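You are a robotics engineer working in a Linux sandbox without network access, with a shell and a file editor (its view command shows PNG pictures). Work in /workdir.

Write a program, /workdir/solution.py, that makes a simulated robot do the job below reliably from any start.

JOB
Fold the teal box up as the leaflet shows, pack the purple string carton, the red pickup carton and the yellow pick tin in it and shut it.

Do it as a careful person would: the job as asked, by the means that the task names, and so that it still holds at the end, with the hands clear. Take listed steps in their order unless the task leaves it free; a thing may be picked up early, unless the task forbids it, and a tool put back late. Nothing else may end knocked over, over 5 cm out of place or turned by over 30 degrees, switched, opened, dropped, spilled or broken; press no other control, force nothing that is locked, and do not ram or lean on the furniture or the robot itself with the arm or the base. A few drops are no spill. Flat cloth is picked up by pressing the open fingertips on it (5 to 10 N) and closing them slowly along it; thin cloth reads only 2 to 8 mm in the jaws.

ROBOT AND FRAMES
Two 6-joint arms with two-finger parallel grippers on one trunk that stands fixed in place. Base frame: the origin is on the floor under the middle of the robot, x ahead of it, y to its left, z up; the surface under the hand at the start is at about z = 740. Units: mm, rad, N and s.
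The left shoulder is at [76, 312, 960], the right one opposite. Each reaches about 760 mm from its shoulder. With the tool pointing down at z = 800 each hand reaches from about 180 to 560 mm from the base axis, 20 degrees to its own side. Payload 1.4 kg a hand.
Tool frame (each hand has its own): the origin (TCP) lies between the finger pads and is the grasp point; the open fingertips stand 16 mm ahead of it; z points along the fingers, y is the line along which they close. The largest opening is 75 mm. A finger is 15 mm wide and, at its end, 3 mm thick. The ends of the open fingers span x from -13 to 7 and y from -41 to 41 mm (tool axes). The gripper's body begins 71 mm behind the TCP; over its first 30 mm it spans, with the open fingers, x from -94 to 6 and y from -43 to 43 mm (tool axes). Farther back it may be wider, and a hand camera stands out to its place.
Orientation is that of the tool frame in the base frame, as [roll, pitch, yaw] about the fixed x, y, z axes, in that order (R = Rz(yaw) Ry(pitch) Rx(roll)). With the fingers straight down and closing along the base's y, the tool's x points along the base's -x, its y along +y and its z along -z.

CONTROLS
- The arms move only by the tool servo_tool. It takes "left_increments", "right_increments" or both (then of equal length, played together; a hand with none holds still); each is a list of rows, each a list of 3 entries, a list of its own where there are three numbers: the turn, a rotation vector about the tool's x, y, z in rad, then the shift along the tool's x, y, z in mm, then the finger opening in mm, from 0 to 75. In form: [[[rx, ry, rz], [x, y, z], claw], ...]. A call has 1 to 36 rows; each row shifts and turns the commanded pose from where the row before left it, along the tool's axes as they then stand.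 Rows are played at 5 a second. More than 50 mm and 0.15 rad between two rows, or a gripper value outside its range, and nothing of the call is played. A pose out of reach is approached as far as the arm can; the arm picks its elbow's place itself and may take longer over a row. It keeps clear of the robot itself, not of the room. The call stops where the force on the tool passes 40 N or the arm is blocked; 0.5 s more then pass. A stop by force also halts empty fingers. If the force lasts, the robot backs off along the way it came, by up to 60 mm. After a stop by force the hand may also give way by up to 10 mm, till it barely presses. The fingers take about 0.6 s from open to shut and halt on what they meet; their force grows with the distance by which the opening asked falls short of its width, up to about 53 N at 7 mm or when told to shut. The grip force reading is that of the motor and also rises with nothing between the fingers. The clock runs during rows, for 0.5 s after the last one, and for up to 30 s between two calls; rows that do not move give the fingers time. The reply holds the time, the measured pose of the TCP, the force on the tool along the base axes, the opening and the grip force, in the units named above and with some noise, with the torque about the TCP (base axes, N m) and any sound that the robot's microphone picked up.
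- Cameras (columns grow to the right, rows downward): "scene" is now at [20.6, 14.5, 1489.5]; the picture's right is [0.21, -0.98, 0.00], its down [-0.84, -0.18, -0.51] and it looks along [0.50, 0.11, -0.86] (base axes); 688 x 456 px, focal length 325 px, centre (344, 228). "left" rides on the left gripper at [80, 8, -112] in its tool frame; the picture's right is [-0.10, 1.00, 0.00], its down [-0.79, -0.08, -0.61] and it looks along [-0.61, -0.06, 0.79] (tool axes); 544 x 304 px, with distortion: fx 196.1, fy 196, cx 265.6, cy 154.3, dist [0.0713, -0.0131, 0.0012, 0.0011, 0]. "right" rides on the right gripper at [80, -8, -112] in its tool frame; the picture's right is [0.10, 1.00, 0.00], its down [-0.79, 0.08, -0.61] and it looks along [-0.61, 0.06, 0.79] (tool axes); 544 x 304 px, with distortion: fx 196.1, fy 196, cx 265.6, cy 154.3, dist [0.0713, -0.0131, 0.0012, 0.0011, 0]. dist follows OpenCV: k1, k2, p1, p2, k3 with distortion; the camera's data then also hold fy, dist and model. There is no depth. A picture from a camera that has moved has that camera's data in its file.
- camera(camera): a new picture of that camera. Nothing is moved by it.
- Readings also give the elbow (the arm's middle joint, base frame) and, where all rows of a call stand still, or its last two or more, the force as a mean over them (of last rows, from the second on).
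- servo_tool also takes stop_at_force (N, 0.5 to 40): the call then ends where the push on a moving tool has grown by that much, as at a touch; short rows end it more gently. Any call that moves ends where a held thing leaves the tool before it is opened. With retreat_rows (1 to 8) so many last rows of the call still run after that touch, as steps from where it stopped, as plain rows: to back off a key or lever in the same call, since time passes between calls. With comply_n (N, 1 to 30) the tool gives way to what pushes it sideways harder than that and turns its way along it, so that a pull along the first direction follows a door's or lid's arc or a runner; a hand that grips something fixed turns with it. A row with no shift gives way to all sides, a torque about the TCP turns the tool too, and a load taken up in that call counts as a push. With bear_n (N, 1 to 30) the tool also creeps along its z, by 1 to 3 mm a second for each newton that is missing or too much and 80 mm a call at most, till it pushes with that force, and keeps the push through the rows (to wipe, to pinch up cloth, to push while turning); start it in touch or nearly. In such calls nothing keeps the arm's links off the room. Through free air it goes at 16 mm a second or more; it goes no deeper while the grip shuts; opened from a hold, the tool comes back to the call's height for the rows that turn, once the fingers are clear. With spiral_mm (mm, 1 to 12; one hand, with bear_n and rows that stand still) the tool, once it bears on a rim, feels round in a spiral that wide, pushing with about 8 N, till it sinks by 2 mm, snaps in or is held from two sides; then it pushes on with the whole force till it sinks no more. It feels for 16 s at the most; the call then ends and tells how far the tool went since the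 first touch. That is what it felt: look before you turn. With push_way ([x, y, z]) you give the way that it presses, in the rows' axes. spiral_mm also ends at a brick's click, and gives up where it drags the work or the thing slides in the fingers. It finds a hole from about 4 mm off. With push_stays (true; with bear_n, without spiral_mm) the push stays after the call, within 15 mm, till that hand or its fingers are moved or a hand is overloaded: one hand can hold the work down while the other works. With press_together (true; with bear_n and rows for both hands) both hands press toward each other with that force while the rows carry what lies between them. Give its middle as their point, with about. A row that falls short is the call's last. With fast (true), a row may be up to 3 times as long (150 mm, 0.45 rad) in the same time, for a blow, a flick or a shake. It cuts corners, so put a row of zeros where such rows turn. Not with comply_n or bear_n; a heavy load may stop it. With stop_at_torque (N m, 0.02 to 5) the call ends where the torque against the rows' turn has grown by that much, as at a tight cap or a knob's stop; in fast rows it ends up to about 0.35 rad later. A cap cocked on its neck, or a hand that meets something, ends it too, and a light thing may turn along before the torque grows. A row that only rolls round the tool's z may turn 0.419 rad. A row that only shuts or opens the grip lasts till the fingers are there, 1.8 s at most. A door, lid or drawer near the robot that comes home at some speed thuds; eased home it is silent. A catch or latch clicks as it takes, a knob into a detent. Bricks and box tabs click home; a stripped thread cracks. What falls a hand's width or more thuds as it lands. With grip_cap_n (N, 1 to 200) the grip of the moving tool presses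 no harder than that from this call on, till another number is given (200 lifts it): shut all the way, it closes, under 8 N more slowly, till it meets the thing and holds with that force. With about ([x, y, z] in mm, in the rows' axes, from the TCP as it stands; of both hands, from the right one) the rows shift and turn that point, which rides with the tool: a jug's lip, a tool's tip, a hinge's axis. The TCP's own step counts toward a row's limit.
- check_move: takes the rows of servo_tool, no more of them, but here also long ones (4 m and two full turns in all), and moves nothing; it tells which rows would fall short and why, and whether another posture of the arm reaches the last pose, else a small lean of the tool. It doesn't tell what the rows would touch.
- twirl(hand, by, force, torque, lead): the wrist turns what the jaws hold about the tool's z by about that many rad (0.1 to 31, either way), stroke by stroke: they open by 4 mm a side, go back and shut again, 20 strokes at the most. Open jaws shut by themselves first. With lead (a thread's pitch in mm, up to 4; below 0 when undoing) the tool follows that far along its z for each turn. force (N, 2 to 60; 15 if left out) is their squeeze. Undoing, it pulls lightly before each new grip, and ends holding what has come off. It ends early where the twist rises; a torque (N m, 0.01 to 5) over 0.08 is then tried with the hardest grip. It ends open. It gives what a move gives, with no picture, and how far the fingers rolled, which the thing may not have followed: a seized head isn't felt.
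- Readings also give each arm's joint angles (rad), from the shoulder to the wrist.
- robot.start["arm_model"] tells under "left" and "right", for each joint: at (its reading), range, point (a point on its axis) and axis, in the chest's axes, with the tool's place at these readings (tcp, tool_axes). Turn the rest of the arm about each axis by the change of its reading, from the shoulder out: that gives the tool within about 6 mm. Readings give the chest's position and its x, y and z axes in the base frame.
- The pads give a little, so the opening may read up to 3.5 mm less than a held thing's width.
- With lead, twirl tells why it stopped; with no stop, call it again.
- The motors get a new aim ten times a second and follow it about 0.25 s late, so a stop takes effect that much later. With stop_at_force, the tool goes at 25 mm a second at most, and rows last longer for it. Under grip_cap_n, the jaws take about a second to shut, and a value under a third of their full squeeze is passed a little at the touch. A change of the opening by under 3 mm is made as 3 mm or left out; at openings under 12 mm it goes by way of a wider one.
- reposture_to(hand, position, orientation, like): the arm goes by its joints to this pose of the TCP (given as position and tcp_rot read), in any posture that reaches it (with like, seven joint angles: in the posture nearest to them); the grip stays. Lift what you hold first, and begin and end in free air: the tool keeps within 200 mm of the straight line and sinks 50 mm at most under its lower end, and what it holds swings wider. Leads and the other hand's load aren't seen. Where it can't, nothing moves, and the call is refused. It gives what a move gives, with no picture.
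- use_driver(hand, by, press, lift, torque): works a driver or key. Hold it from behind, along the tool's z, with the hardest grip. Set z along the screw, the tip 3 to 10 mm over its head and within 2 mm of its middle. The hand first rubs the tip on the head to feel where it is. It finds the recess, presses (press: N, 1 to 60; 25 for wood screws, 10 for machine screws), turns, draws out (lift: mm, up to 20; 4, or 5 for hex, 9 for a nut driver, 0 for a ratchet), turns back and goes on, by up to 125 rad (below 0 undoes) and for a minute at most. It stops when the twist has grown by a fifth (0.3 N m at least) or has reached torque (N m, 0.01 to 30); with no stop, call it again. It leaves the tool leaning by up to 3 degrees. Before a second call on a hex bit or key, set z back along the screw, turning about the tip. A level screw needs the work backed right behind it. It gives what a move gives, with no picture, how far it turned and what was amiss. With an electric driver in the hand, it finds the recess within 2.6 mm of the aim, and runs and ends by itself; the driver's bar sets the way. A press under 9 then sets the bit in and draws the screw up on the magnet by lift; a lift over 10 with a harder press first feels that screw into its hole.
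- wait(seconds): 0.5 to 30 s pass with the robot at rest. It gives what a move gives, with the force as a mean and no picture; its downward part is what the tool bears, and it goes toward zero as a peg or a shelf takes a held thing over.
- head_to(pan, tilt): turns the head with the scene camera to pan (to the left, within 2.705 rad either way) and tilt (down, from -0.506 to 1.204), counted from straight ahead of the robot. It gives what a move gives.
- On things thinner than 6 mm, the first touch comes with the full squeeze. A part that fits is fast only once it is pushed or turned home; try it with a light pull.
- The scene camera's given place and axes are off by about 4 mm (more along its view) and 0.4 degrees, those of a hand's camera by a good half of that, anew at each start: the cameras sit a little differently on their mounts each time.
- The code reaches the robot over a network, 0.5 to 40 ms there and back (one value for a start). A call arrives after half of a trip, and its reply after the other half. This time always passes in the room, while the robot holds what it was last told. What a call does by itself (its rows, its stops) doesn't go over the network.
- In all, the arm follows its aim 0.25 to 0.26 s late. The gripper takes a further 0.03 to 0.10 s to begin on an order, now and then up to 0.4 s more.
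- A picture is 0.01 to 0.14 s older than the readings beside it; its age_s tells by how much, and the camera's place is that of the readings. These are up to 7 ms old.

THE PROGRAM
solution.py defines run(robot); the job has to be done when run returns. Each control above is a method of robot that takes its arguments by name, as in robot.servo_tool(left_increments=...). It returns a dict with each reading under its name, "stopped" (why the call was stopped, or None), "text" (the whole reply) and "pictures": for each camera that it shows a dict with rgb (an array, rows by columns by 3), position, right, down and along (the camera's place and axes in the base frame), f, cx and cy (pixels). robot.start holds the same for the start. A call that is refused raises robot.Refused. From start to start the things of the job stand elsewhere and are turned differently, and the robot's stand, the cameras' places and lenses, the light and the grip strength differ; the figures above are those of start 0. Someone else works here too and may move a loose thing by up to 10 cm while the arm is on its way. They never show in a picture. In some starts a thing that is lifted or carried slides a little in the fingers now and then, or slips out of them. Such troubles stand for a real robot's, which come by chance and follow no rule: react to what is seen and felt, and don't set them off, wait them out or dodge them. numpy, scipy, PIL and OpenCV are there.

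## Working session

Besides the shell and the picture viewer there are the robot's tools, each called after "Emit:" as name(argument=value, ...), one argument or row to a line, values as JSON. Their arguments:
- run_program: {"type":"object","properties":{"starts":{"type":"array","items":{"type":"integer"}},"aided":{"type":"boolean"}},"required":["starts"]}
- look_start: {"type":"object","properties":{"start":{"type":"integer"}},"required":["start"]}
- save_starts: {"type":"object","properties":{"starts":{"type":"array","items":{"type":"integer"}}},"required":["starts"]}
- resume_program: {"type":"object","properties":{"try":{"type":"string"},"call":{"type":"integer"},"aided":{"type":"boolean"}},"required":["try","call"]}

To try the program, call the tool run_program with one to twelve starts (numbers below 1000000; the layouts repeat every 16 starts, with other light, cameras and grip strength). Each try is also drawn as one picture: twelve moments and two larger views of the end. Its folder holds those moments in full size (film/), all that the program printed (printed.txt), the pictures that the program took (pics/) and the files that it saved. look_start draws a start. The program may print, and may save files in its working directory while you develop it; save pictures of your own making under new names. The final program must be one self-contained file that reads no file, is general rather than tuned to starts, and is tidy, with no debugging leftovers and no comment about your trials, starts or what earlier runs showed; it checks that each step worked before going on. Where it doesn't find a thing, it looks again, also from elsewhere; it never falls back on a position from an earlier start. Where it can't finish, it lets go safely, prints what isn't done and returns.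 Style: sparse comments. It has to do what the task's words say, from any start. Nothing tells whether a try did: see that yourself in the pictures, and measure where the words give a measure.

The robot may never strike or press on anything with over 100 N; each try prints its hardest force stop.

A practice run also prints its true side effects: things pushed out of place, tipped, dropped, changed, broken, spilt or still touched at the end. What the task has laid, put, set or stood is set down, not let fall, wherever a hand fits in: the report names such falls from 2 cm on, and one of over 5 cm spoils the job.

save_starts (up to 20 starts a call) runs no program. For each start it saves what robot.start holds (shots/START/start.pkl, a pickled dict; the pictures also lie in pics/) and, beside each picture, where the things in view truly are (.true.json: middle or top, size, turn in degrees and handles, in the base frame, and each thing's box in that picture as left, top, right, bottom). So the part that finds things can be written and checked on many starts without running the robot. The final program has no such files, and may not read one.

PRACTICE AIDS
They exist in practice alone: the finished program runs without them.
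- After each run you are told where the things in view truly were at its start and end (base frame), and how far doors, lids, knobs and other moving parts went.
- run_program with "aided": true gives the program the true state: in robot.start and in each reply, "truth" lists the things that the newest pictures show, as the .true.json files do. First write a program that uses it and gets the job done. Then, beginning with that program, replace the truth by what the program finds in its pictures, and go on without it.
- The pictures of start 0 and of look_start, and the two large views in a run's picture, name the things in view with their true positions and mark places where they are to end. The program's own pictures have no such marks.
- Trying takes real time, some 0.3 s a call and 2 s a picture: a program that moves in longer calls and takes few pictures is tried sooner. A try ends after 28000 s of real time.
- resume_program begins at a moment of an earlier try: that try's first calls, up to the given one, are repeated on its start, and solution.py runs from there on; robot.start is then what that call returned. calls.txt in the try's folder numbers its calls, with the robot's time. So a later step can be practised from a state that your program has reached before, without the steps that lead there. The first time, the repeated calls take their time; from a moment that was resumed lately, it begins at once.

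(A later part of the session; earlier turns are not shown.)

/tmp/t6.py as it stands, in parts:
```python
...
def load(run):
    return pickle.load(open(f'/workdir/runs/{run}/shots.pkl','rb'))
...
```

```bash
cd /workdir && cat src/c.py
```

```text
def plan_grid(x0, x1, y0, y1, cell, z=TABLE):
    x, y = np.meshgrid(np.arange(x0, x1, cell), np.arange(y0, y1, cell), indexing='ij')
    return np.stack([x, y, np.full(x.shape, z)], -1)


def cast(eye, X, z):
    """Where the rays from the eye through X meet the level z."""
    return eye + (X - eye) * (z - eye[2]) / (X[..., 2:] - eye[2])


def find_box(view, shape, headings):
    """Search the whole table for a box that is folded like shape."""
    cell, half = 6.0, 75
    grid = plan_grid(420 - 130 * cell, 420 + 130 * cell, -150 - 140 * cell, -150 + 140 * cell, cell)
    teal = np.nan_to_num(np.clip((sample(view.teal, view.pixels(grid)) - 0.3) / 0.1, -1, 1))
    teal = (teal * np.array([view.shows(row) for row in grid])).astype(np.float32)
    found = [], []
    for heading in headings:
        box, shadow = shape.placed(420, -150, heading), np.zeros((2 * half + 1,) * 2, np.float32)
        for panel in PANELS:
            corners = cast(view.pose[0], np.array([box.point(*c, panel=panel) for c in SHAPES[panel]]), TABLE)
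            cv2.fillConvexPoly(shadow, np.rint((corners - box.o)[:, 1::-1] / cell + half).astype(int), 1)
        score = cv2.matchTemplate(teal, shadow - 0.3 * cv2.dilate(shadow, np.ones((9, 9))), cv2.TM_CCORR)
        for peaks in found:
            i, j = np.unravel_index(score.argmax(), score.shape)
            peaks.append((score[i, j], *grid[i + half, j + half, :2], heading))
            score[:, max(j - 40, 0):j + 40] = -1e9
    boxes = [locate([view], shape.placed(*place), spread_of(12, 3, 0.5, 3, 1)) for peaks in found for _, *place in sorted(peaks)[-3:]]
    return max(boxes, key=lambda box: merit([view], box))


def find_table(view, box):
    """The x of the table's near edge, and the near left corner of the leaflet that stands behind the box."""
    grid = plan_grid(100, 900, box.o[1] - 200, box.o[1] + 480, 2.0)[:, ::4]
    u = view.pixels(grid)
    red, blue = sample(view.rgb[..., 0], u), sample(view.rgb[..., 2], u)
    bare = np.array([view.shows(row) for row in grid]) & ~maximum_filter(sample(view.teal, u) > 0.05, (9, 1))
    wood = bare & (blue < 0.75 * red)
    bright = np.percentile(red[wood], 70)
    top = wood & (red > 0.72 * bright)
    step = np.where(bare[4:] & bare[:-4] & top[4:], np.clip((red[4:] - red[:-4]) / bright, 0, 0.3), 0).sum(1)
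    step *= uniform_filter1d(top.mean(1), 20, origin=-10)[4:] * (grid[4:, 0, 0] < box.o[0])
    k = step.argmax()
    peak = np.clip(step[max(k - 4, 0):k + 5] - 0.6 * step[k], 0, None)
    near = peak @ grid[2:-2, 0, 0][max(k - 4, 0):k + 5] / peak.sum()
    behind = minimum_filter(bare & ~wood, (25, 1), origin=(-12, 0)) & (grid[..., 0] > box.o[0] + 150) & (grid[..., 0] < near + 480)
    columns = behind.any(0) & (grid[0, :, 1] < box.o[1] + 330)
    if columns.sum() < 10:
        return near, V(near + 380, box.o[1] + 260)
    ends = grid[behind.argmax(0), 0, 0][columns]
    far = np.percentile(ends, 20)
    return near, V(far, grid[0, columns, 1][ends < far + 30].max() + 15)


def balanced(rgb):
    """The picture with its colour cast taken out, by the wood of the table."""
    r, g, b = np.moveaxis(rgb + 6, -1, 0)
    wood = (r > np.median(r)) & (0.65 * r < g) & (g < 0.95 * r) & (0.5 * g < b) & (b < 0.8 * g)
    return rgb * (V(1, 0.81, 0.55) / np.median(rgb[wood] / rgb[wood][:, :1], 0) if wood.mean() > 0.03 else 1)


def bare_spot(view, near):
    """A wide place on the table with nothing on it, handy for the left arm."""
    cell = 4.0
    grid = plan_grid(near, near + 380, -100, 330, cell)
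    r, g, b = (uniform_filter(np.nan_to_num(sample(c, view.pixels(grid))), 3) + 1 for c in np.moveaxis(balanced(view.rgb), -1, 0))
    bare = (abs(g / r - 0.81) < 0.07) & (abs(b / r - 0.55) < 0.11) & (r > 0.6 * np.percentile(r, 70))
    free = cell * distance_transform_edt(np.pad(median_filter(bare, 7), 1))[1:-1, 1:-1]
    return grid.reshape(-1, 3)[(np.minimum(free, 85) - 0.12 * np.linalg.norm(grid[..., :2] - (420, 110), axis=-1)).argmax()]


# ---------------------------------------------------------------- the items
# A place is (x, y, heading) of an item that lies flat; a stance is (middle, rotation) of one that may not.

# length, width, height, radius of the corners; slot in the box
ITEMS = {'purple string carton': ((98, 54, 20, 0), (0, -51)),
         'red pickup carton': ((92, 46, 26, 0), (42, 26)),
         'yellow pick tin': ((60, 46, 18, 7), (-51, 24))}
WAYS = np.array([Rz(a)[:, 0] for a in range(0, 360, 15)])


def size_of(name):
    return V(*ITEMS[name][0][:3])


def lying(name, place, floor=TABLE):
    return V(*place[:2], floor + size_of(name)[2] / 2), Rz(place[2])


def place_of(name, stance):
    """The place of an item in this stance, or None if it is tilted or lies on top of something."""
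    c, R = stance
    if abs(R[2, 2]) > cos(12) and c[2] < TABLE + size_of(name)[2] / 2 + 11:
        return V(*c[:2], np.degrees(np.arctan2(R[1, 0], R[0, 0])))


def corners_of(name, stance):
    length, width, height, radius = ITEMS[name][0]
    a = np.radians(np.arange(0, 360, 45) + 22.5)
    ring = np.sign(np.c_[np.cos(a), np.sin(a)]) * V(length / 2 - radius, width / 2 - radius) + 1.08 * radius * np.c_[np.cos(a), np.sin(a)]
    return np.vstack([np.c_[ring, [z] * 8] for z in (-height / 2, height / 2)]) @ stance[1].T + stance[0]


def bulk_of(name, stance):
    shares = np.array(list(product(*(np.linspace(-0.5, 0.5, n) for n in (9, 5, 3)))))
    return dots(shares * size_of(name) @ stance[1].T + stance[0])


def gap_to(name, stance, balls):
    return (distance(abs((balls[:, :3] - stance[0]) @ stance[1]) - size_of(name) / 2) - balls[:, 3]).min()


def item_colour(name, rgb):
    """About 1 on the item, and 0 or less on the things round it."""
    r, g, b = np.moveaxis(rgb + 6, -1, 0)
    if 'purple' in name:
        return (np.minimum(b, 1.4 * r) - g) / np.maximum(r, b) / 0.3
    if 'red' in name:
        return np.minimum((r - g) / r - 0.2, 0.5 - 1.2 * abs(g - b) / r) / 0.35
    return np.minimum((g - b) / g - 0.35, 2.5 * (g / r - 0.6)) / 0.3 * (r > g)


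def glimpse(view, name, area):
    """Roughly where a small patch of the item's colour shows within the area, or None."""
    grid = plan_grid(area[0] - 90, area[1], area[2] - 90, area[3], 3.0, TABLE + 20)
    colour = np.nan_to_num(sample(np.clip(item_colour(name, balanced(view.rgb)) - 0.3, 0, 0.5), view.pixels(grid)))
    patch = (cv2.GaussianBlur(colour, (0, 0), 7) - 2 * cv2.GaussianBlur(colour, (0, 0), 30))[30:, 30:]
    return grid[30:, 30:].reshape(-1, 3)[patch.argmax()] if patch.max() > 0.04 else None


def outlines(view, name, area, level, box, thresholds):
    """Patches of the item's colour, cast onto a level: their area, their ends in each of WAYS, and which ends nothing hides."""
    cell, rgb = 1.5, balanced(view.rgb)
    grid = plan_grid(*area, cell, level)
    colour = np.nan_to_num(sample(item_colour(name, rgb), view.pixels(grid)))
    others = np.max([item_colour(other, rgb) for other in ITEMS if other != name], 0)
    for threshold in thresholds:
        mask = cv2.morphologyEx((colour > threshold).astype(np.uint8), cv2.MORPH_OPEN, np.ones((2, 2)), anchor=(0, 0))
        for outline in cv2.findContours(cv2.morphologyEx(mask, cv2.MORPH_CLOSE, np.ones((7, 7))), cv2.RETR_EXTERNAL, cv2.CHAIN_APPROX_SIMPLE)[0]:
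            hull = cv2.convexHull(outline)
            share = cv2.contourArea(hull) * cell ** 2 / size_of(name)[:2].prod()
            if share > 0.12:
                X = grid[hull[:, 0, 1], hull[:, 0, 0]]
                ends = X[(X @ WAYS.T).argmax(0)]
                beyond = np.vstack([ends + 3.5 * np.roll(WAYS, k, 0) for k in (-3, 0, 3)])
                free = view.shows(beyond) & (sample(others, view.pixels(beyond)) < 0.45)
                if box is not None:
                    free &= box.first_hit(view.pose[0], beyond, 0) > 1
                yield share, ends, free.reshape(3, -1).all(0)


def overhang(view, ends, free, corners, shift):
    """How far the corners, as the view would show them, reach beyond an outline; it may end early where it is hidden."""
    beyond = (cast(view.pose[0], corners, ends[0, 2]) @ WAYS.T).max(0) + shift - (ends * WAYS).sum(1)
    return np.where(free, beyond, np.minimum(beyond, 0))


def find_item(view, name, area, floor=TABLE, box=None):
    """The place of the item if it lies flat within the area, or None."""
    found = [(2.5, None)]
    for share, ends, free in outlines(view, name, area, floor + size_of(name)[2], box, (0.25, 0.45, 0.65)):
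        def misfit(x):
            return overhang(view, ends, free, corners_of(name, lying(name, x, floor)), x[3])
        for heading in (0, 45, 90, 135) if 0.5 < share < 2.2 and free.sum() >= 9 else ():
            x = least_squares(lambda x: np.r_[misfit(x), x[3]], V(*ends.mean(0)[:2], heading, 0), loss='soft_l1', ftol=1e-3).x
            found.append((abs(misfit(x)).sum() / free.sum() + 0.3 * abs(x[3]) + 0.02 * (~free).sum(), x[:3]))
    return min(found, key=lambda f: f[0])[1]


def find_stance(views, name, middle, box):
    """The stance of an item near middle, from its outlines in two views or more, or None."""
    seen = []
    for view in views:
        due = cast(view.pose[0], middle, TABLE + 8)
        patches = [(share * np.exp(-np.linalg.norm(ends.mean(0) - due) / 40), ends, free)
                   for share, ends, free in outlines(view, name, around(due, 130), TABLE + 8, box, (0.45,)) if share < 3.5]
        if patches:
            seen.append((view, *max(patches, key=lambda patch: patch[0])[1:]))
    if len(seen) < 2:
        return None

    def stance(x, R):
        return middle + x[:3], rot(np.radians(x[3:6])) @ R

    def misfit(x, R, flat):
        corners, slips = corners_of(name, stance(x, R)), x[6:].reshape(-1, 3)
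        height = corners[:, 2].min() - TABLE - CARD / 2
        beyond = [overhang(*outline, corners, WAYS[:, :2] @ slip[:2] + slip[2]) / 1.5 for outline, slip in zip(seen, slips)]
        return np.r_[np.concatenate(beyond), (slips * (0.5, 0.5, 1.5)).ravel(), height * (0.7 if height < 0 or flat else 0.3), flat * x[3:5]]
    starts = [(Rz(heading) @ tilt, 0) for heading in (0, 45, 90, 135) for tilt in (np.eye(3), Rx(45), Rx(90), Rx(-45), Ry(35), Ry(90), Ry(-35))]
    starts += [(Rz(heading), 10) for heading in (0, 45, 90, 135)]
    fits = [(least_squares(misfit, np.zeros(6 + 3 * len(seen)), loss='soft_l1', ftol=3e-3, args=start), *start) for start in starts]
    fitted, R, _ = min(fits, key=lambda f: f[0].cost * (0.6 if f[2] else 1))
    return stance(fitted.x, R) if fitted.cost < 40 * len(seen) else None


def around(place, radius):
    return place[0] - radius, place[0] + radius, place[1] - radius, place[1] + radius
```

View /tmp/m.png

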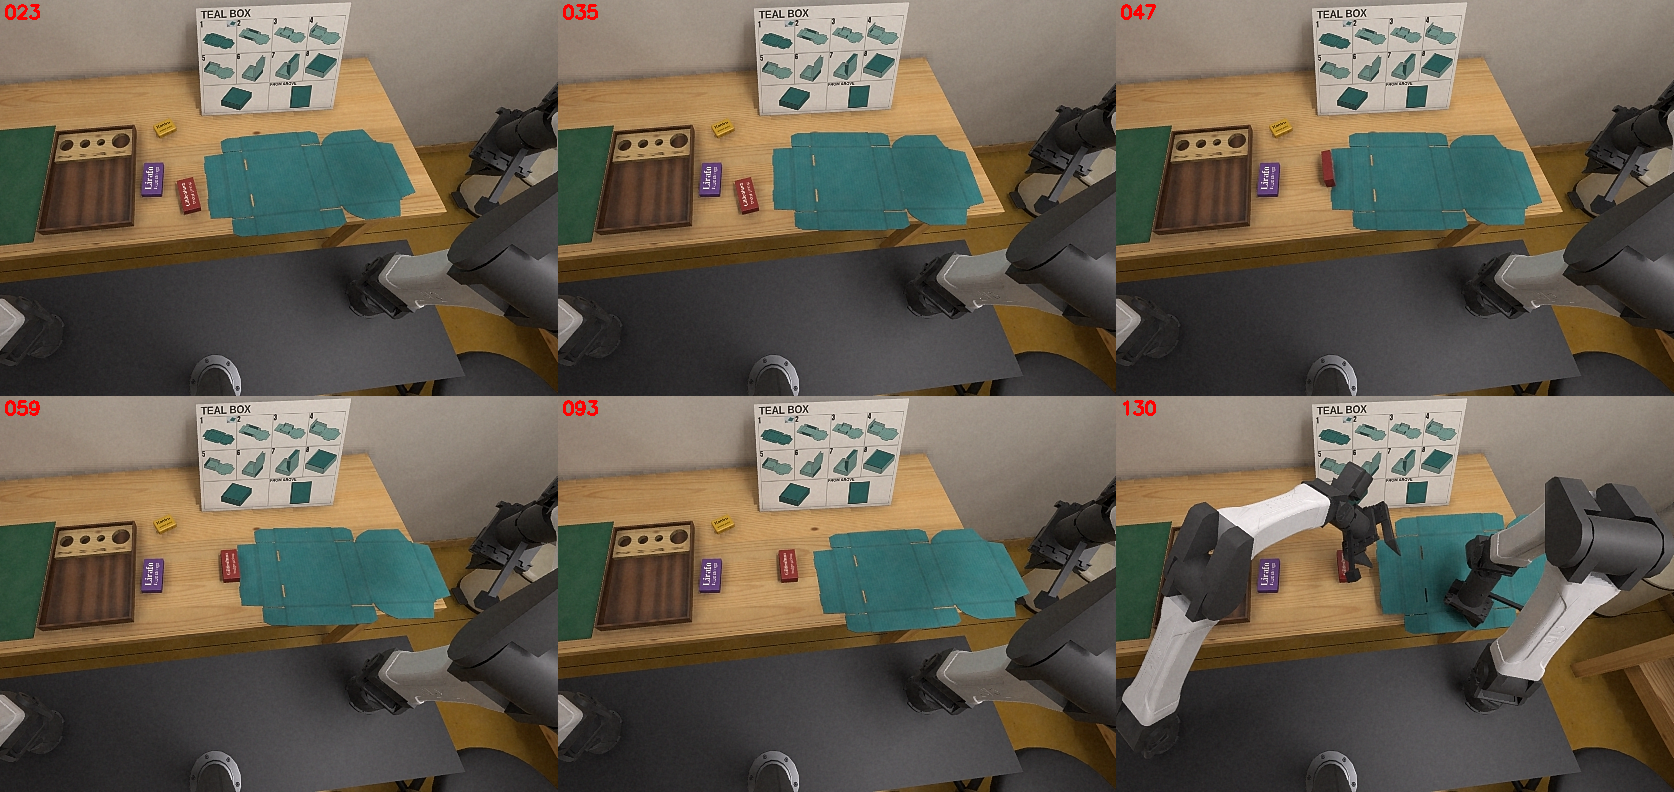

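```bash
cd /workdir && sed -n 370,675p src/e.py
```

```text
    # ------------------------------------------------------------ sides and ears

    def side_options(self, side, carry, flat):
        """Roll the blank about its other edge or the table's, so that the right hand can get round this side."""
        far = side == 'far side'
        for roll in ((-38, -44) if far else (15, 20)):
            box = rolled(flat, roll, max(self.near - flat.o[0], -142) if far else 150)
            for cost, plan in self.pinch_options(side, carry, box):
                yield cost + 0.005 * (abs(roll) - (38 if far else 15)), [{self.left: [carry(box, 1)]}] + plan

    def pinch_options(self, side, carry, box):
        s, right = 1 if side == 'far side' else -1, self.right
        edge = box.point(155 * s, 0, panel=side)
        for bend in ((28, 34, 40) if s > 0 else (34, 40, 46)):
            below = 53.5 * sin(bend - box.angles[side]) + 12
            wide = min(OPEN, below + 22)
            for lean in (25, 35, 15):
                def pose(t):
                    return on_side(box, side, bend, 17, lean, wide * t, (wide / 2 - below) * t)

                def above(back, steeper):
                    p, Q, opening = altered(pose(1), back=back)
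                    turn = rot(box.B[:, 1] * np.radians(-s * steeper))
                    return edge + turn @ (p - edge), turn @ Q, opening
                yield 0.006 * (bend - (28 if s > 0 else 34)) + 0.002 * abs(lean - 27), [
                    {right: [above(65, 20), above(40, 15), above(20, 6), pose(1)]}, {right: [pose(1 - t) for t in shares(5)]},
                    self.lowering(side, carry, box.but({side: bend}), 20, lean),
                    *self.first_fold(side, self.lowered(side, box), 20, lean)]

    def lowered(self, side, box):
        return box.placed(max(box.o[0] + (25 if side == 'far side' else -15), self.near + 25), *box.place[1:])

    def lowering(self, side, carry, box, r, lean):
        flat = self.lowered(side, box)
        way = [box.but((), *blend((box.o, box.B, 0), (flat.o, flat.B, 0), t)[:2]) for t in shares(6)]
        angles = box.angles[side] + (90 - box.angles[side]) * shares(6)
        return {self.left: [carry(b, 2) for b in way], self.right: [on_side(b, side, a, r, lean) for b, a in zip(way, angles)]}

    def first_fold(self, side, box, r, lean):
        return [{self.right: [altered(on_side(box, side, a, r, lean), up=-6) for a in (95, 105, 115, 126)]},
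                {self.right: [on_side(box, side, a, r, lean) for a in (115, 100, 85)] + [on_side(box, side, 80, d, lean, 60) for d in (r, 90)]}]

    def raise_side(self, side):
        left, right = self.arms
        if self.box.angles[side] > 52:
            return
        carry = self.hold_blank()
        home = V(365 if side == 'far side' else 425, -165, 0)
        place = self.spot(home, partial(self.side_options, side, carry), left, carry)
        way = [self.box] + self.box.slid(self.box.place if place is None else place)
        roll = self.choose(self.side_options(side, carry, way[-1]))[1][0][left][0]
        self.park(right)
        self.go({left: [carry(box) for box in way] + [roll]}, rest=2, step=12)
        held = carry(way[-1], 1)
        self.box = way[-1].but(o=roll[0] + roll[1] @ held[1].T @ (way[-1].o - held[0]), B=roll[1] @ held[1].T @ way[-1].B)
        self.look_aloft()
        reach, pinch = self.choose(self.pinch_options(side, self.hold_blank(), self.box), {left: left.pose})[1][:2]
        self.begin(reach)
        self.expect({side: (0, 32, 50)})
        self.go(pinch, rest=4)
        self.check_grip(right)
        self.look_aloft()
        o, B = self.box.frame(side)
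        r, lean = abs((tip_of(right.pose) - o) @ B[:, 0]) - 101.5, np.degrees(np.arcsin(right.goal[1][:, 2] @ B[:, 1]))
        self.go(self.lowering(side, self.hold_blank(), self.box, r, lean), rest=2)
        self.box = self.lowered(side, self.box)
        self.expect({side: (30, 68, 95)})
        fold, leave = self.first_fold(side, self.box, r, lean)
        self.go(fold, rest=5)
        self.go(leave, rest=2)
        self.look('right')
        require(self.box.angles[side] > 52, f'the {side} has not come up')

    def overbend_options(self, side, box):
        right = self.right
        for top in (150, 146):
            for lean in ((15, 25, 5) if side == 'far side' else (35, 25, 42)):
                def pose(angle, opening=0, r=14):
                    return on_side(box, side, angle, r, lean, opening)
                yield 0.02 * (150 - top) + 0.001 * abs(lean - (15 if side == 'far side' else 35)), [
                    {right: [pose(80, 54, 90), pose(80, 54)]}, {right: [pose(80)]},
                    {right: [altered(pose(a), up=-6) for a in np.linspace(85, top, 8)]},
                    {right: [pose(a) for a in (140, 125, 110, 100, 90)] + [pose(90, 50), pose(90, 50, 95)]}]

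    def set_side(self, side):
        plan = self.arrange((390, -185, 0) if side == 'far side' else (365, -165, 0), partial(self.overbend_options, side), self.hold_blank())
        ears = {side.replace('side', ear): (-27, -14, 3) for ear in ('front ear', 'back ear')}
        self.bend(plan, 10, {side: (55, 87, 100), **ears})
        require(self.box.angles[side] > 81, f'the {side} springs back too far')

    def ear_options(self, ear, box):
        right, side = self.right, ear.split()[0] + ' side'
        s, end = 1 if 'far' in ear else -1, 1 if 'front' in ear else -1
        start = max(box.angles[ear], 12)
        # At the far ears the sloping edge of the finger faces the side wall, so it has to keep off the crease.
        for r in (41, 37, 33):
            for lean in ((-14, -7, 0) if s > 0 else (0, 10, -10)):
                def pose(angle, opening=0, back=0):
                    bent = box.but({side: 87, ear: angle})
                    return altered(on_panel(bent, ear, 142 if s > 0 else -138, end * (88.2 + r), 90 + s * (90 - end * lean), -end, opening), back=back)
                shift = pose(box.angles[ear])[0] - pose(start)[0]
                yield 0.006 * (41 - r) + 0.002 * abs(lean + 14 * (s > 0)), [
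                    {right: [(p + shift, Q, w) for p, Q, w in (pose(start, 55, 45), pose(start, 55))]}, {right: [pose(start)]},
                    {right: [pose(a) for a in np.linspace(start, 150, 10)[1:]]},
                    {right: [pose(a) for a in (135, 120, 105, 90)] + [pose(90, 40), pose(90, 40, 45)]}]

    def fold_ear(self, ear):
        if self.box.angles[ear] < 70:
            carry = self.hold_blank(33 if ear == 'far front ear' else 50)
            self.bend(self.arrange((392, -230, 0), partial(self.ear_options, ear), carry), 5, {ear: (-20, 85, 105)})
            require(self.box.angles[ear] >= 70, f'the {ear} is not folded in')

    # ------------------------------------------------------------ front wall

    def front_wall_options(self, box):
        for lean in (21, 29):
            hand = partial(from_front, box, lean=lean)
            yield 0.005 * (lean - 21), self.front_wall_plan(box, hand) + self.seating_plan(box, hand)

    def front_wall_plan(self, box, hand):
        left, right = self.arms
        pin = self.pin(box)

        def lower_finger(y, z, elevation, opening, inward=0, down=0):
            return left.pushing(tip(box.point(0, y, z), hand(elevation), opening, 1), box.B @ V(0, -inward, -down), 1)

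        def behind(angle, r, elevation, opening, force=0, off=0):
            wall = box.but({'front wall': angle})
            pose = tip(wall.point(0, 91.5 + r, -off, 'front wall'), hand(elevation), opening, 1)
            return left.pushing(pose, wall.frame('front wall')[1][:, 2] * force, 1)

        def astride(bend, inward, down, z, off=0):
            top = np.interp(bend, (50, 100, 180), (48, 78, 88))
            wall = box.but({'front wall': 90, 'wall top': top, 'inner wall': bend - top})
            outer = wall.point(0, 90 + z, 0, 'front wall')
            span = (outer - wall.point(0, 179.4, -off, 'inner wall')) @ box.B
            pose = tip(outer, hand(np.clip(np.degrees(np.arctan2(span[1], -span[2])), 33, 88)), np.linalg.norm(span), 1)
            return left.pushing(pose, box.B @ V(0, -inward, -down))

        def deep(z, width, down=0, opening=None):
            return altered(left.pushing(tip(box.point(-5, 90.5, z), hand(86), width, 1), V(0, 0, -down)), opening=opening)
        return [
            {right: pin[:2]}, {right: pin[2:]},
            {left: [lower_finger(165, 22, 35, 17), lower_finger(137, 8, 35, 17, 1.5)]}, {left: [lower_finger(138, 8, 35, 0, 1, 1)]},
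            {left: [lower_finger(y, 3, elevation, 0, 0, 9) for y, elevation in ((141, 40), (145, 55), (145, 70), (145, 88))]},
            {left: [behind(angle, 56, 88, 0, force) for angle, force in ((3, 0), (15, 3), (30, 5), (45, 6), (62, 6))]},
            {left: [behind(35, 56, 84, 0), behind(35, 57, 82, 30, off=8), lower_finger(160, 20, 60, OPEN)]},
            {left: [lower_finger(165, 9, 36, OPEN), lower_finger(134, 10, 33, OPEN)],
             right: [right.pushing(tip(box.point(22, -40, CARD), pin[0][1]), box.B @ V(0, 3, -15))]},
            {left: [behind(a, 44, 33, OPEN, np.interp(a, (25, 60, 88, 90), (0, 5.5, 8.5, 10))) for a in (25, 35, 45, 55, 65, 72, 80, 88, 90)]},
            {left: [astride(*a) for a in ((55, 10, 0, 45, 6), (75, 9, 4, 41), (95, 8, 8, 35), (115, 7, 10, 30),
                                          (130, 6, 10, 28), (145, 5, 10, 27), (160, 4, 9, 26))]},
            {left: [deep(22, 22, 6), deep(14, 26, 6), deep(14, 26, 2), deep(10, 30, 3), deep(7, 30, 7), deep(7, 30), deep(8, 22), deep(8, 14), deep(8, 9, opening=0)]},
            {left: [deep(9, 9, opening=24)], right: pin[1::-1]}]

    def seating_plan(self, box, hand):
        def pose(z, opening=0):
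            return tip(box.point(-5, 88.2, z), hand(88), opening)
        return [{self.left: moves} for moves in ([pose(21, 24)], [pose(21)], [self.left.pushing(pose(13), V(0, 0, -17))],
                                                 [pose(13)], [pose(13, 30)], [on_wall(box, -10, 72, 30)])]

    def seat_tabs(self, plan):
        """A light grip that slides down the folded wall draws the tabs into the mouths of their slots."""
        astride, shut, slide, ease, release, leave = plan
        self.go(astride)
        self.go(shut, rest=4)
        self.check_grip(self.left, 2)
        self.bear(slide, rest=3, step=8, grip_cap_n=9)
        self.go(ease, step=12)
        self.go(release, rest=2, grip_cap_n=200)
        self.go(leave, rest=0)
        for arm in self.arms:
            self.park(arm)
        self.look()

    def seat_tabs_again(self):
        self.travel(self.left, on_wall(self.box, -10, 72, 30))
        self.seat_tabs(self.choose((0, self.seating_plan(self.box, partial(from_front, self.box, lean=lean))) for lean in (21, 29))[1])

    def doubt_front_wall(self):
        self.doubts['front wall'] = 10, 64

    def fold_front_wall(self):
        left, right = self.arms
        if self.box.angles['front wall'] > 80:
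            return self.seat_tabs_again()
        creased = self.box.angles['wall top'] > 20
        plan = self.choose(self.front_wall_options(self.box))[1] if creased else self.arrange((392, -230, 0), self.front_wall_options, self.hold_blank())
        reach, pin, deepen, pinch, bend, lift, release, under, raise_up, roll_over, squeeze, unpin, *seating = plan
        self.begin(reach, rest=0)
        self.go(pin, step=6)
        if creased:
            self.travel(left, altered(under[left][0], back=55))
        else:
            self.holding = None
            self.go({left: [left.pose, altered(left.pose, up=3, opening=17)] + deepen[left]}, step=10)
            self.go(pinch, rest=3)
            self.check_grip(left)
            self.bear(bend, rest=2)
            self.doubt_front_wall()
            self.wait(6)
            self.bear(lift, rest=2)
            self.go(release)
        self.doubt_front_wall()
        self.bear(under)
        self.bear(raise_up, rest=2, step=15)
        for pose in roll_over[left] + squeeze[left]:
            self.bear({left: [pose]}, rest=2, step=12)
        self.check_grip(left, 2)
        self.box = self.box.but({**ROLLED, **{k: 89 for k in CREASES if 'side' in k or 'front ear' in k}})
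        self.go({left: unpin[left]}, rest=2)
        self.go(unpin, rest=0)
        self.park(right)
        self.seat_tabs(seating)
        require(self.box.angles['front wall'] > 80, 'the front wall has sprung open')

    def lock_options(self, box):
        left = self.left
        for x in (-10, -40):
            for azimuth in (0, 25, -20):
                Q = box.B @ Rz(azimuth) @ Rx(-60) @ DOWN
                pose = box.point(x, 84.5, 57) - 6 * Q[:, 1], Q, 0
                yield 0.001 * abs(x) + 0.002 * abs(azimuth), [
                    {left: [altered(pose, up=30), altered(pose, up=4)]},
                    {left: [left.pushing(pose, V(0, 0, -force)) for force in (0, 4, 8, 12, 16 if self.setbacks_here % 2 else 19)]}]

    def lock_front_wall(self):
        """Press the wall's top with the flank of a finger till the tabs click into the base."""
        left = self.left
        if self.setbacks_here:
            self.fold_front_wall()
        reach, press = self.choose(self.lock_options(self.box))[1]
        self.begin(reach, step=10)
        self.bear(press, rest=5, step=8)
        self.go({left: press[left][::-1] + reach[left][::-1]}, step=12)
        self.park(left)
        self.doubt_front_wall()
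        self.look()
        require(self.clicks >= 2 and self.box.angles['front wall'] > 80, 'the tabs have not clicked home')

    # ------------------------------------------------------------ back wall, wings and flap

    def pitch_options(self, box):
        hinge = box.point(0, -91.5)
        way = [on_wall(box.turned(hinge, rot(box.B[:, 0] * np.radians(a))), 10, 22, up=-8) for a in (10, 20, 35, 50, 65, 76, 84)]
        yield 0, [{self.right: way}, {self.right: way[-2::-1] + [on_wall(box, 10, 22)]},
                  {self.right: [on_wall(box, 10, 22, 40), on_wall(box, 10, 75, 40)]}]

    def break_back_wall(self):
        """Tip the tray back onto its back wall, since lifting the lid would bend only the lid's crease."""
        if self.box.angles['back wall'] > 18:
            return
        pitch, lower, leave = self.arrange((440, -160, -15), self.pitch_options, self.hold_wall(self.right, 10, 21), self.right)
        self.expect({'back wall': (0, 30, 55)})
        self.go(pitch, rest=2)
        self.wait(4)
        self.go(lower)
        self.go(leave, rest=0)
        self.park(self.right)
        self.look()
        require(self.box.angles['back wall'] > 18, 'the back wall has not bent')

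    def back_wall_options(self, box):
        right, start = self.right, box.angles['back wall']
        for azimuth in (62, 50, 75):
            def pose(back, lid, r, elevation, off=3):
                return poke(box.but({'back wall': back, 'lid': lid}), 'lid', -30, -r, azimuth, elevation, off)
            way = [pose(*a) for a in ((start + 5, 0, 290, 20), (48, 0, 255, 23), (62, 0, 225, 25), (75, 0, 205, 25), (90, 2, 205, 25))]
            over = [pose(*a) for a in ((90, 8, 240, 30), (90, 20, 270, 35), (90, 37, 280, 45))]
            yield 0.001 * abs(azimuth - 62), [
                {right: [pose(start, 0, 390, 20, 45), pose(start, 0, 300, 20, 35)]}, {right: way}, {right: over},
                {right: over[-2::-1] + way[:1:-1] + [pose(42, 10, 260, 22, 25), pose(42, 10, 380, 22, 45)]}]

    def raise_back_wall(self):
        reach, lift, over, leave = self.arrange((445, -160, -15), self.back_wall_options, self.hold_wall(self.left, -25, 17))
        self.begin(reach)
        self.expect({'back wall': (20, 40, 65), 'lid': (0, 12, 35)})
        self.go(lift)
        self.wait(2)
        self.go(over)
        self.wait(6)
        self.go(leave)
        self.park(self.right)
        self.look()
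        require(self.box.angles['back wall'] + self.box.angles['lid'] > 40, 'the back wall has not come up')

    def wing_options(self, wing, box):
        right, s = self.right, 1 if wing == 'far wing' else -1
        start, low = max(box.angles[wing], 8), box.angles['lid']
        for high in ((50, 36) if s > 0 else (30, 40, 20)):
            for lean in (15, 8, 0):
                def pose(angle, lid, opening=0, back=0):
                    return altered(on_panel(box.but({wing: angle, 'lid': lid}), wing, s * 129.8, -281.6, 90 + s * lean, s, opening), back=back)
                rest = max(low, 0.5 * high)
                yield 0.003 * (15 - lean), [
                    {right: [pose(start, low, 60, 45), pose(start, low, 60)]}, {right: [pose(start, low)]},
                    {right: [pose(start + (156 - start) * t, low + (high - low) * min(1, 1.5 * t)) for t in shares(10)]},
                    {right: [pose(140, high), pose(125, high), pose(106, (high + rest) / 2), pose(90, rest), pose(90, rest, 40), pose(90, rest, 40, 45)]}]

    def fold_wing(self, wing):
        plan = self.arrange((430, -135, -55), partial(self.wing_options, wing), self.hold_wall(self.left, -25, 17))
        back = self.box.angles['back wall']
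        self.bend(plan, 8, {wing: (0, 90, 110), 'back wall': (back - 12, back - 1, back + 9), 'lid': (6, 21, 36)})
        require(self.box.angles[wing] > 81, f'the {wing} springs back too far')

    def flap_options(self, box):
```

```bash
cd /workdir && python3 - <<'E'
import json,glob
for s in range(16):
    f=glob.glob(f'shots/{s}/**/*scene*.true.json',recursive=True)
    if not f: print(s,'none'); continue
    T=json.load(open(f[0])); T=T if isinstance(T,list) else T.get('things',T)
    print(s,[(t['name'][:6],[int(v) for v in t['centre'][:2]],int(t['yaw'])) for t in T if t['name'] in ('teal box','purple string carton','red pickup carton','yellow pick tin','caddy')])
E
cat mock.sh; ls dev
```

```text
0 [('teal b', [500, -110], 166), ('purple', [521, 194], 102), ('red pi', [395, 247], 86), ('yellow', [615, 166], 29)]
1 [('teal b', [424, -125], -177), ('purple', [483, 184], -95), ('red pi', [396, 186], -102), ('yellow', [656, 148], -2), ('caddy', [500, 440], -90)]
2 [('teal b', [418, -189], 163), ('purple', [600, 76], 0), ('red pi', [455, 86], 3), ('yellow', [401, 172], -155), ('caddy', [450, 340], -90)]
3 [('teal b', [361, -186], 174), ('purple', [429, 146], 104), ('red pi', [255, 42], 66), ('yellow', [274, 173], 62)]
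4 [('teal b', [490, -215], 159), ('purple', [501, 70], 39), ('red pi', [354, 7], -75), ('yellow', [645, 39], 64)]
5 [('teal b', [392, -227], -180), ('purple', [423, 123], -4), ('red pi', [362, 28], 9), ('yellow', [598, 86], -66), ('caddy', [450, 290], -90)]
6 [('teal b', [343, -217], -172), ('purple', [590, 100], -137), ('red pi', [430, 142], 91), ('yellow', [475, 29], 32), ('caddy', [400, 340], -90)]
7 [('teal b', [412, -72], 179), ('purple', [459, 192], 60), ('red pi', [355, 230], 75), ('yellow', [587, 153], -84)]
8 [('teal b', [491, -193], -165), ('purple', [517, 121], -96), ('red pi', [403, 125], -91), ('yellow', [664, 6], 178)]
9 [('teal b', [497, -84], 176), ('purple', [506, 246], -82), ('red pi', [345, 164], -68), ('yellow', [597, 203], 107), ('caddy', [500, 440], -90)]
10 [('teal b', [467, -90], 157), ('purple', [458, 285], 90), ('red pi', [363, 221], -100), ('yellow', [609, 233], 47)]
11 [('teal b', [463, -275], 178), ('purple', [480, 65], 57), ('red pi', [326, 52], 90), ('yellow', [589, -2], 166), ('caddy', [450, 290], -90)]
12 [('teal b', [385, -103], 175), ('purple', [433, 239], 83), ('red pi', [308, 204], 78), ('yellow', [551, 213], -179)]
13 [('teal b', [426, -109], 176), ('purple', [493, 240], 107), ('red pi', [368, 161], 169), ('yellow', [606, 185], 130)]
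14 [('teal b', [467, -186], 176), ('purple', [396, 158], -78), ('red pi', [311, 123], -86), ('yellow', [525, 174], 151), ('caddy', [450, 390], -90)]
15 [('teal b', [472, -116], 174), ('purple', [491, 150], 21), ('red pi', [362, 146], -67), ('yellow', [636, 211], -49), ('caddy', [500, 390], -90)]
cd /workdir; (python3 dev/mock.py 0 1 2 3 4 5 6 7 > /tmp/m1.txt 2>&1 &  python3 dev/mock.py 8 9 10 11 12 13 14 15 > /tmp/m2.txt 2>&1; wait); cat /tmp/m1.txt /tmp/m2.txt | awk '/===/{s=$3} /FAIL|@|Error|margin| r0.0[0-6]/{print s": "$0}' | cut -c1-${1:-190}
a_kin.py
cal0.py
cal1.py
e1.py
e10.py
e11.py
e12.py
e13.py
e14.py
e15.py
e16.py
e17.py
e18.py
e19.py
e2.py
e20.py
e21.py
e22.py
e23.py
e24.py
e25.py
e26.py
e27.py
e28.py
e29.py
e3.py
e30.py
e4.py
e5.py
e6.py
e7.py
e8.py
e9.py
ends.py
geo.py
items.py
kp.py
lib0.py
mock.py
mock_lay.py
mont.py
off.py
rebuild.py
sheet.py
sl.py
sub.py
tail.py
vis0.py
vt.py
x_base.py
```

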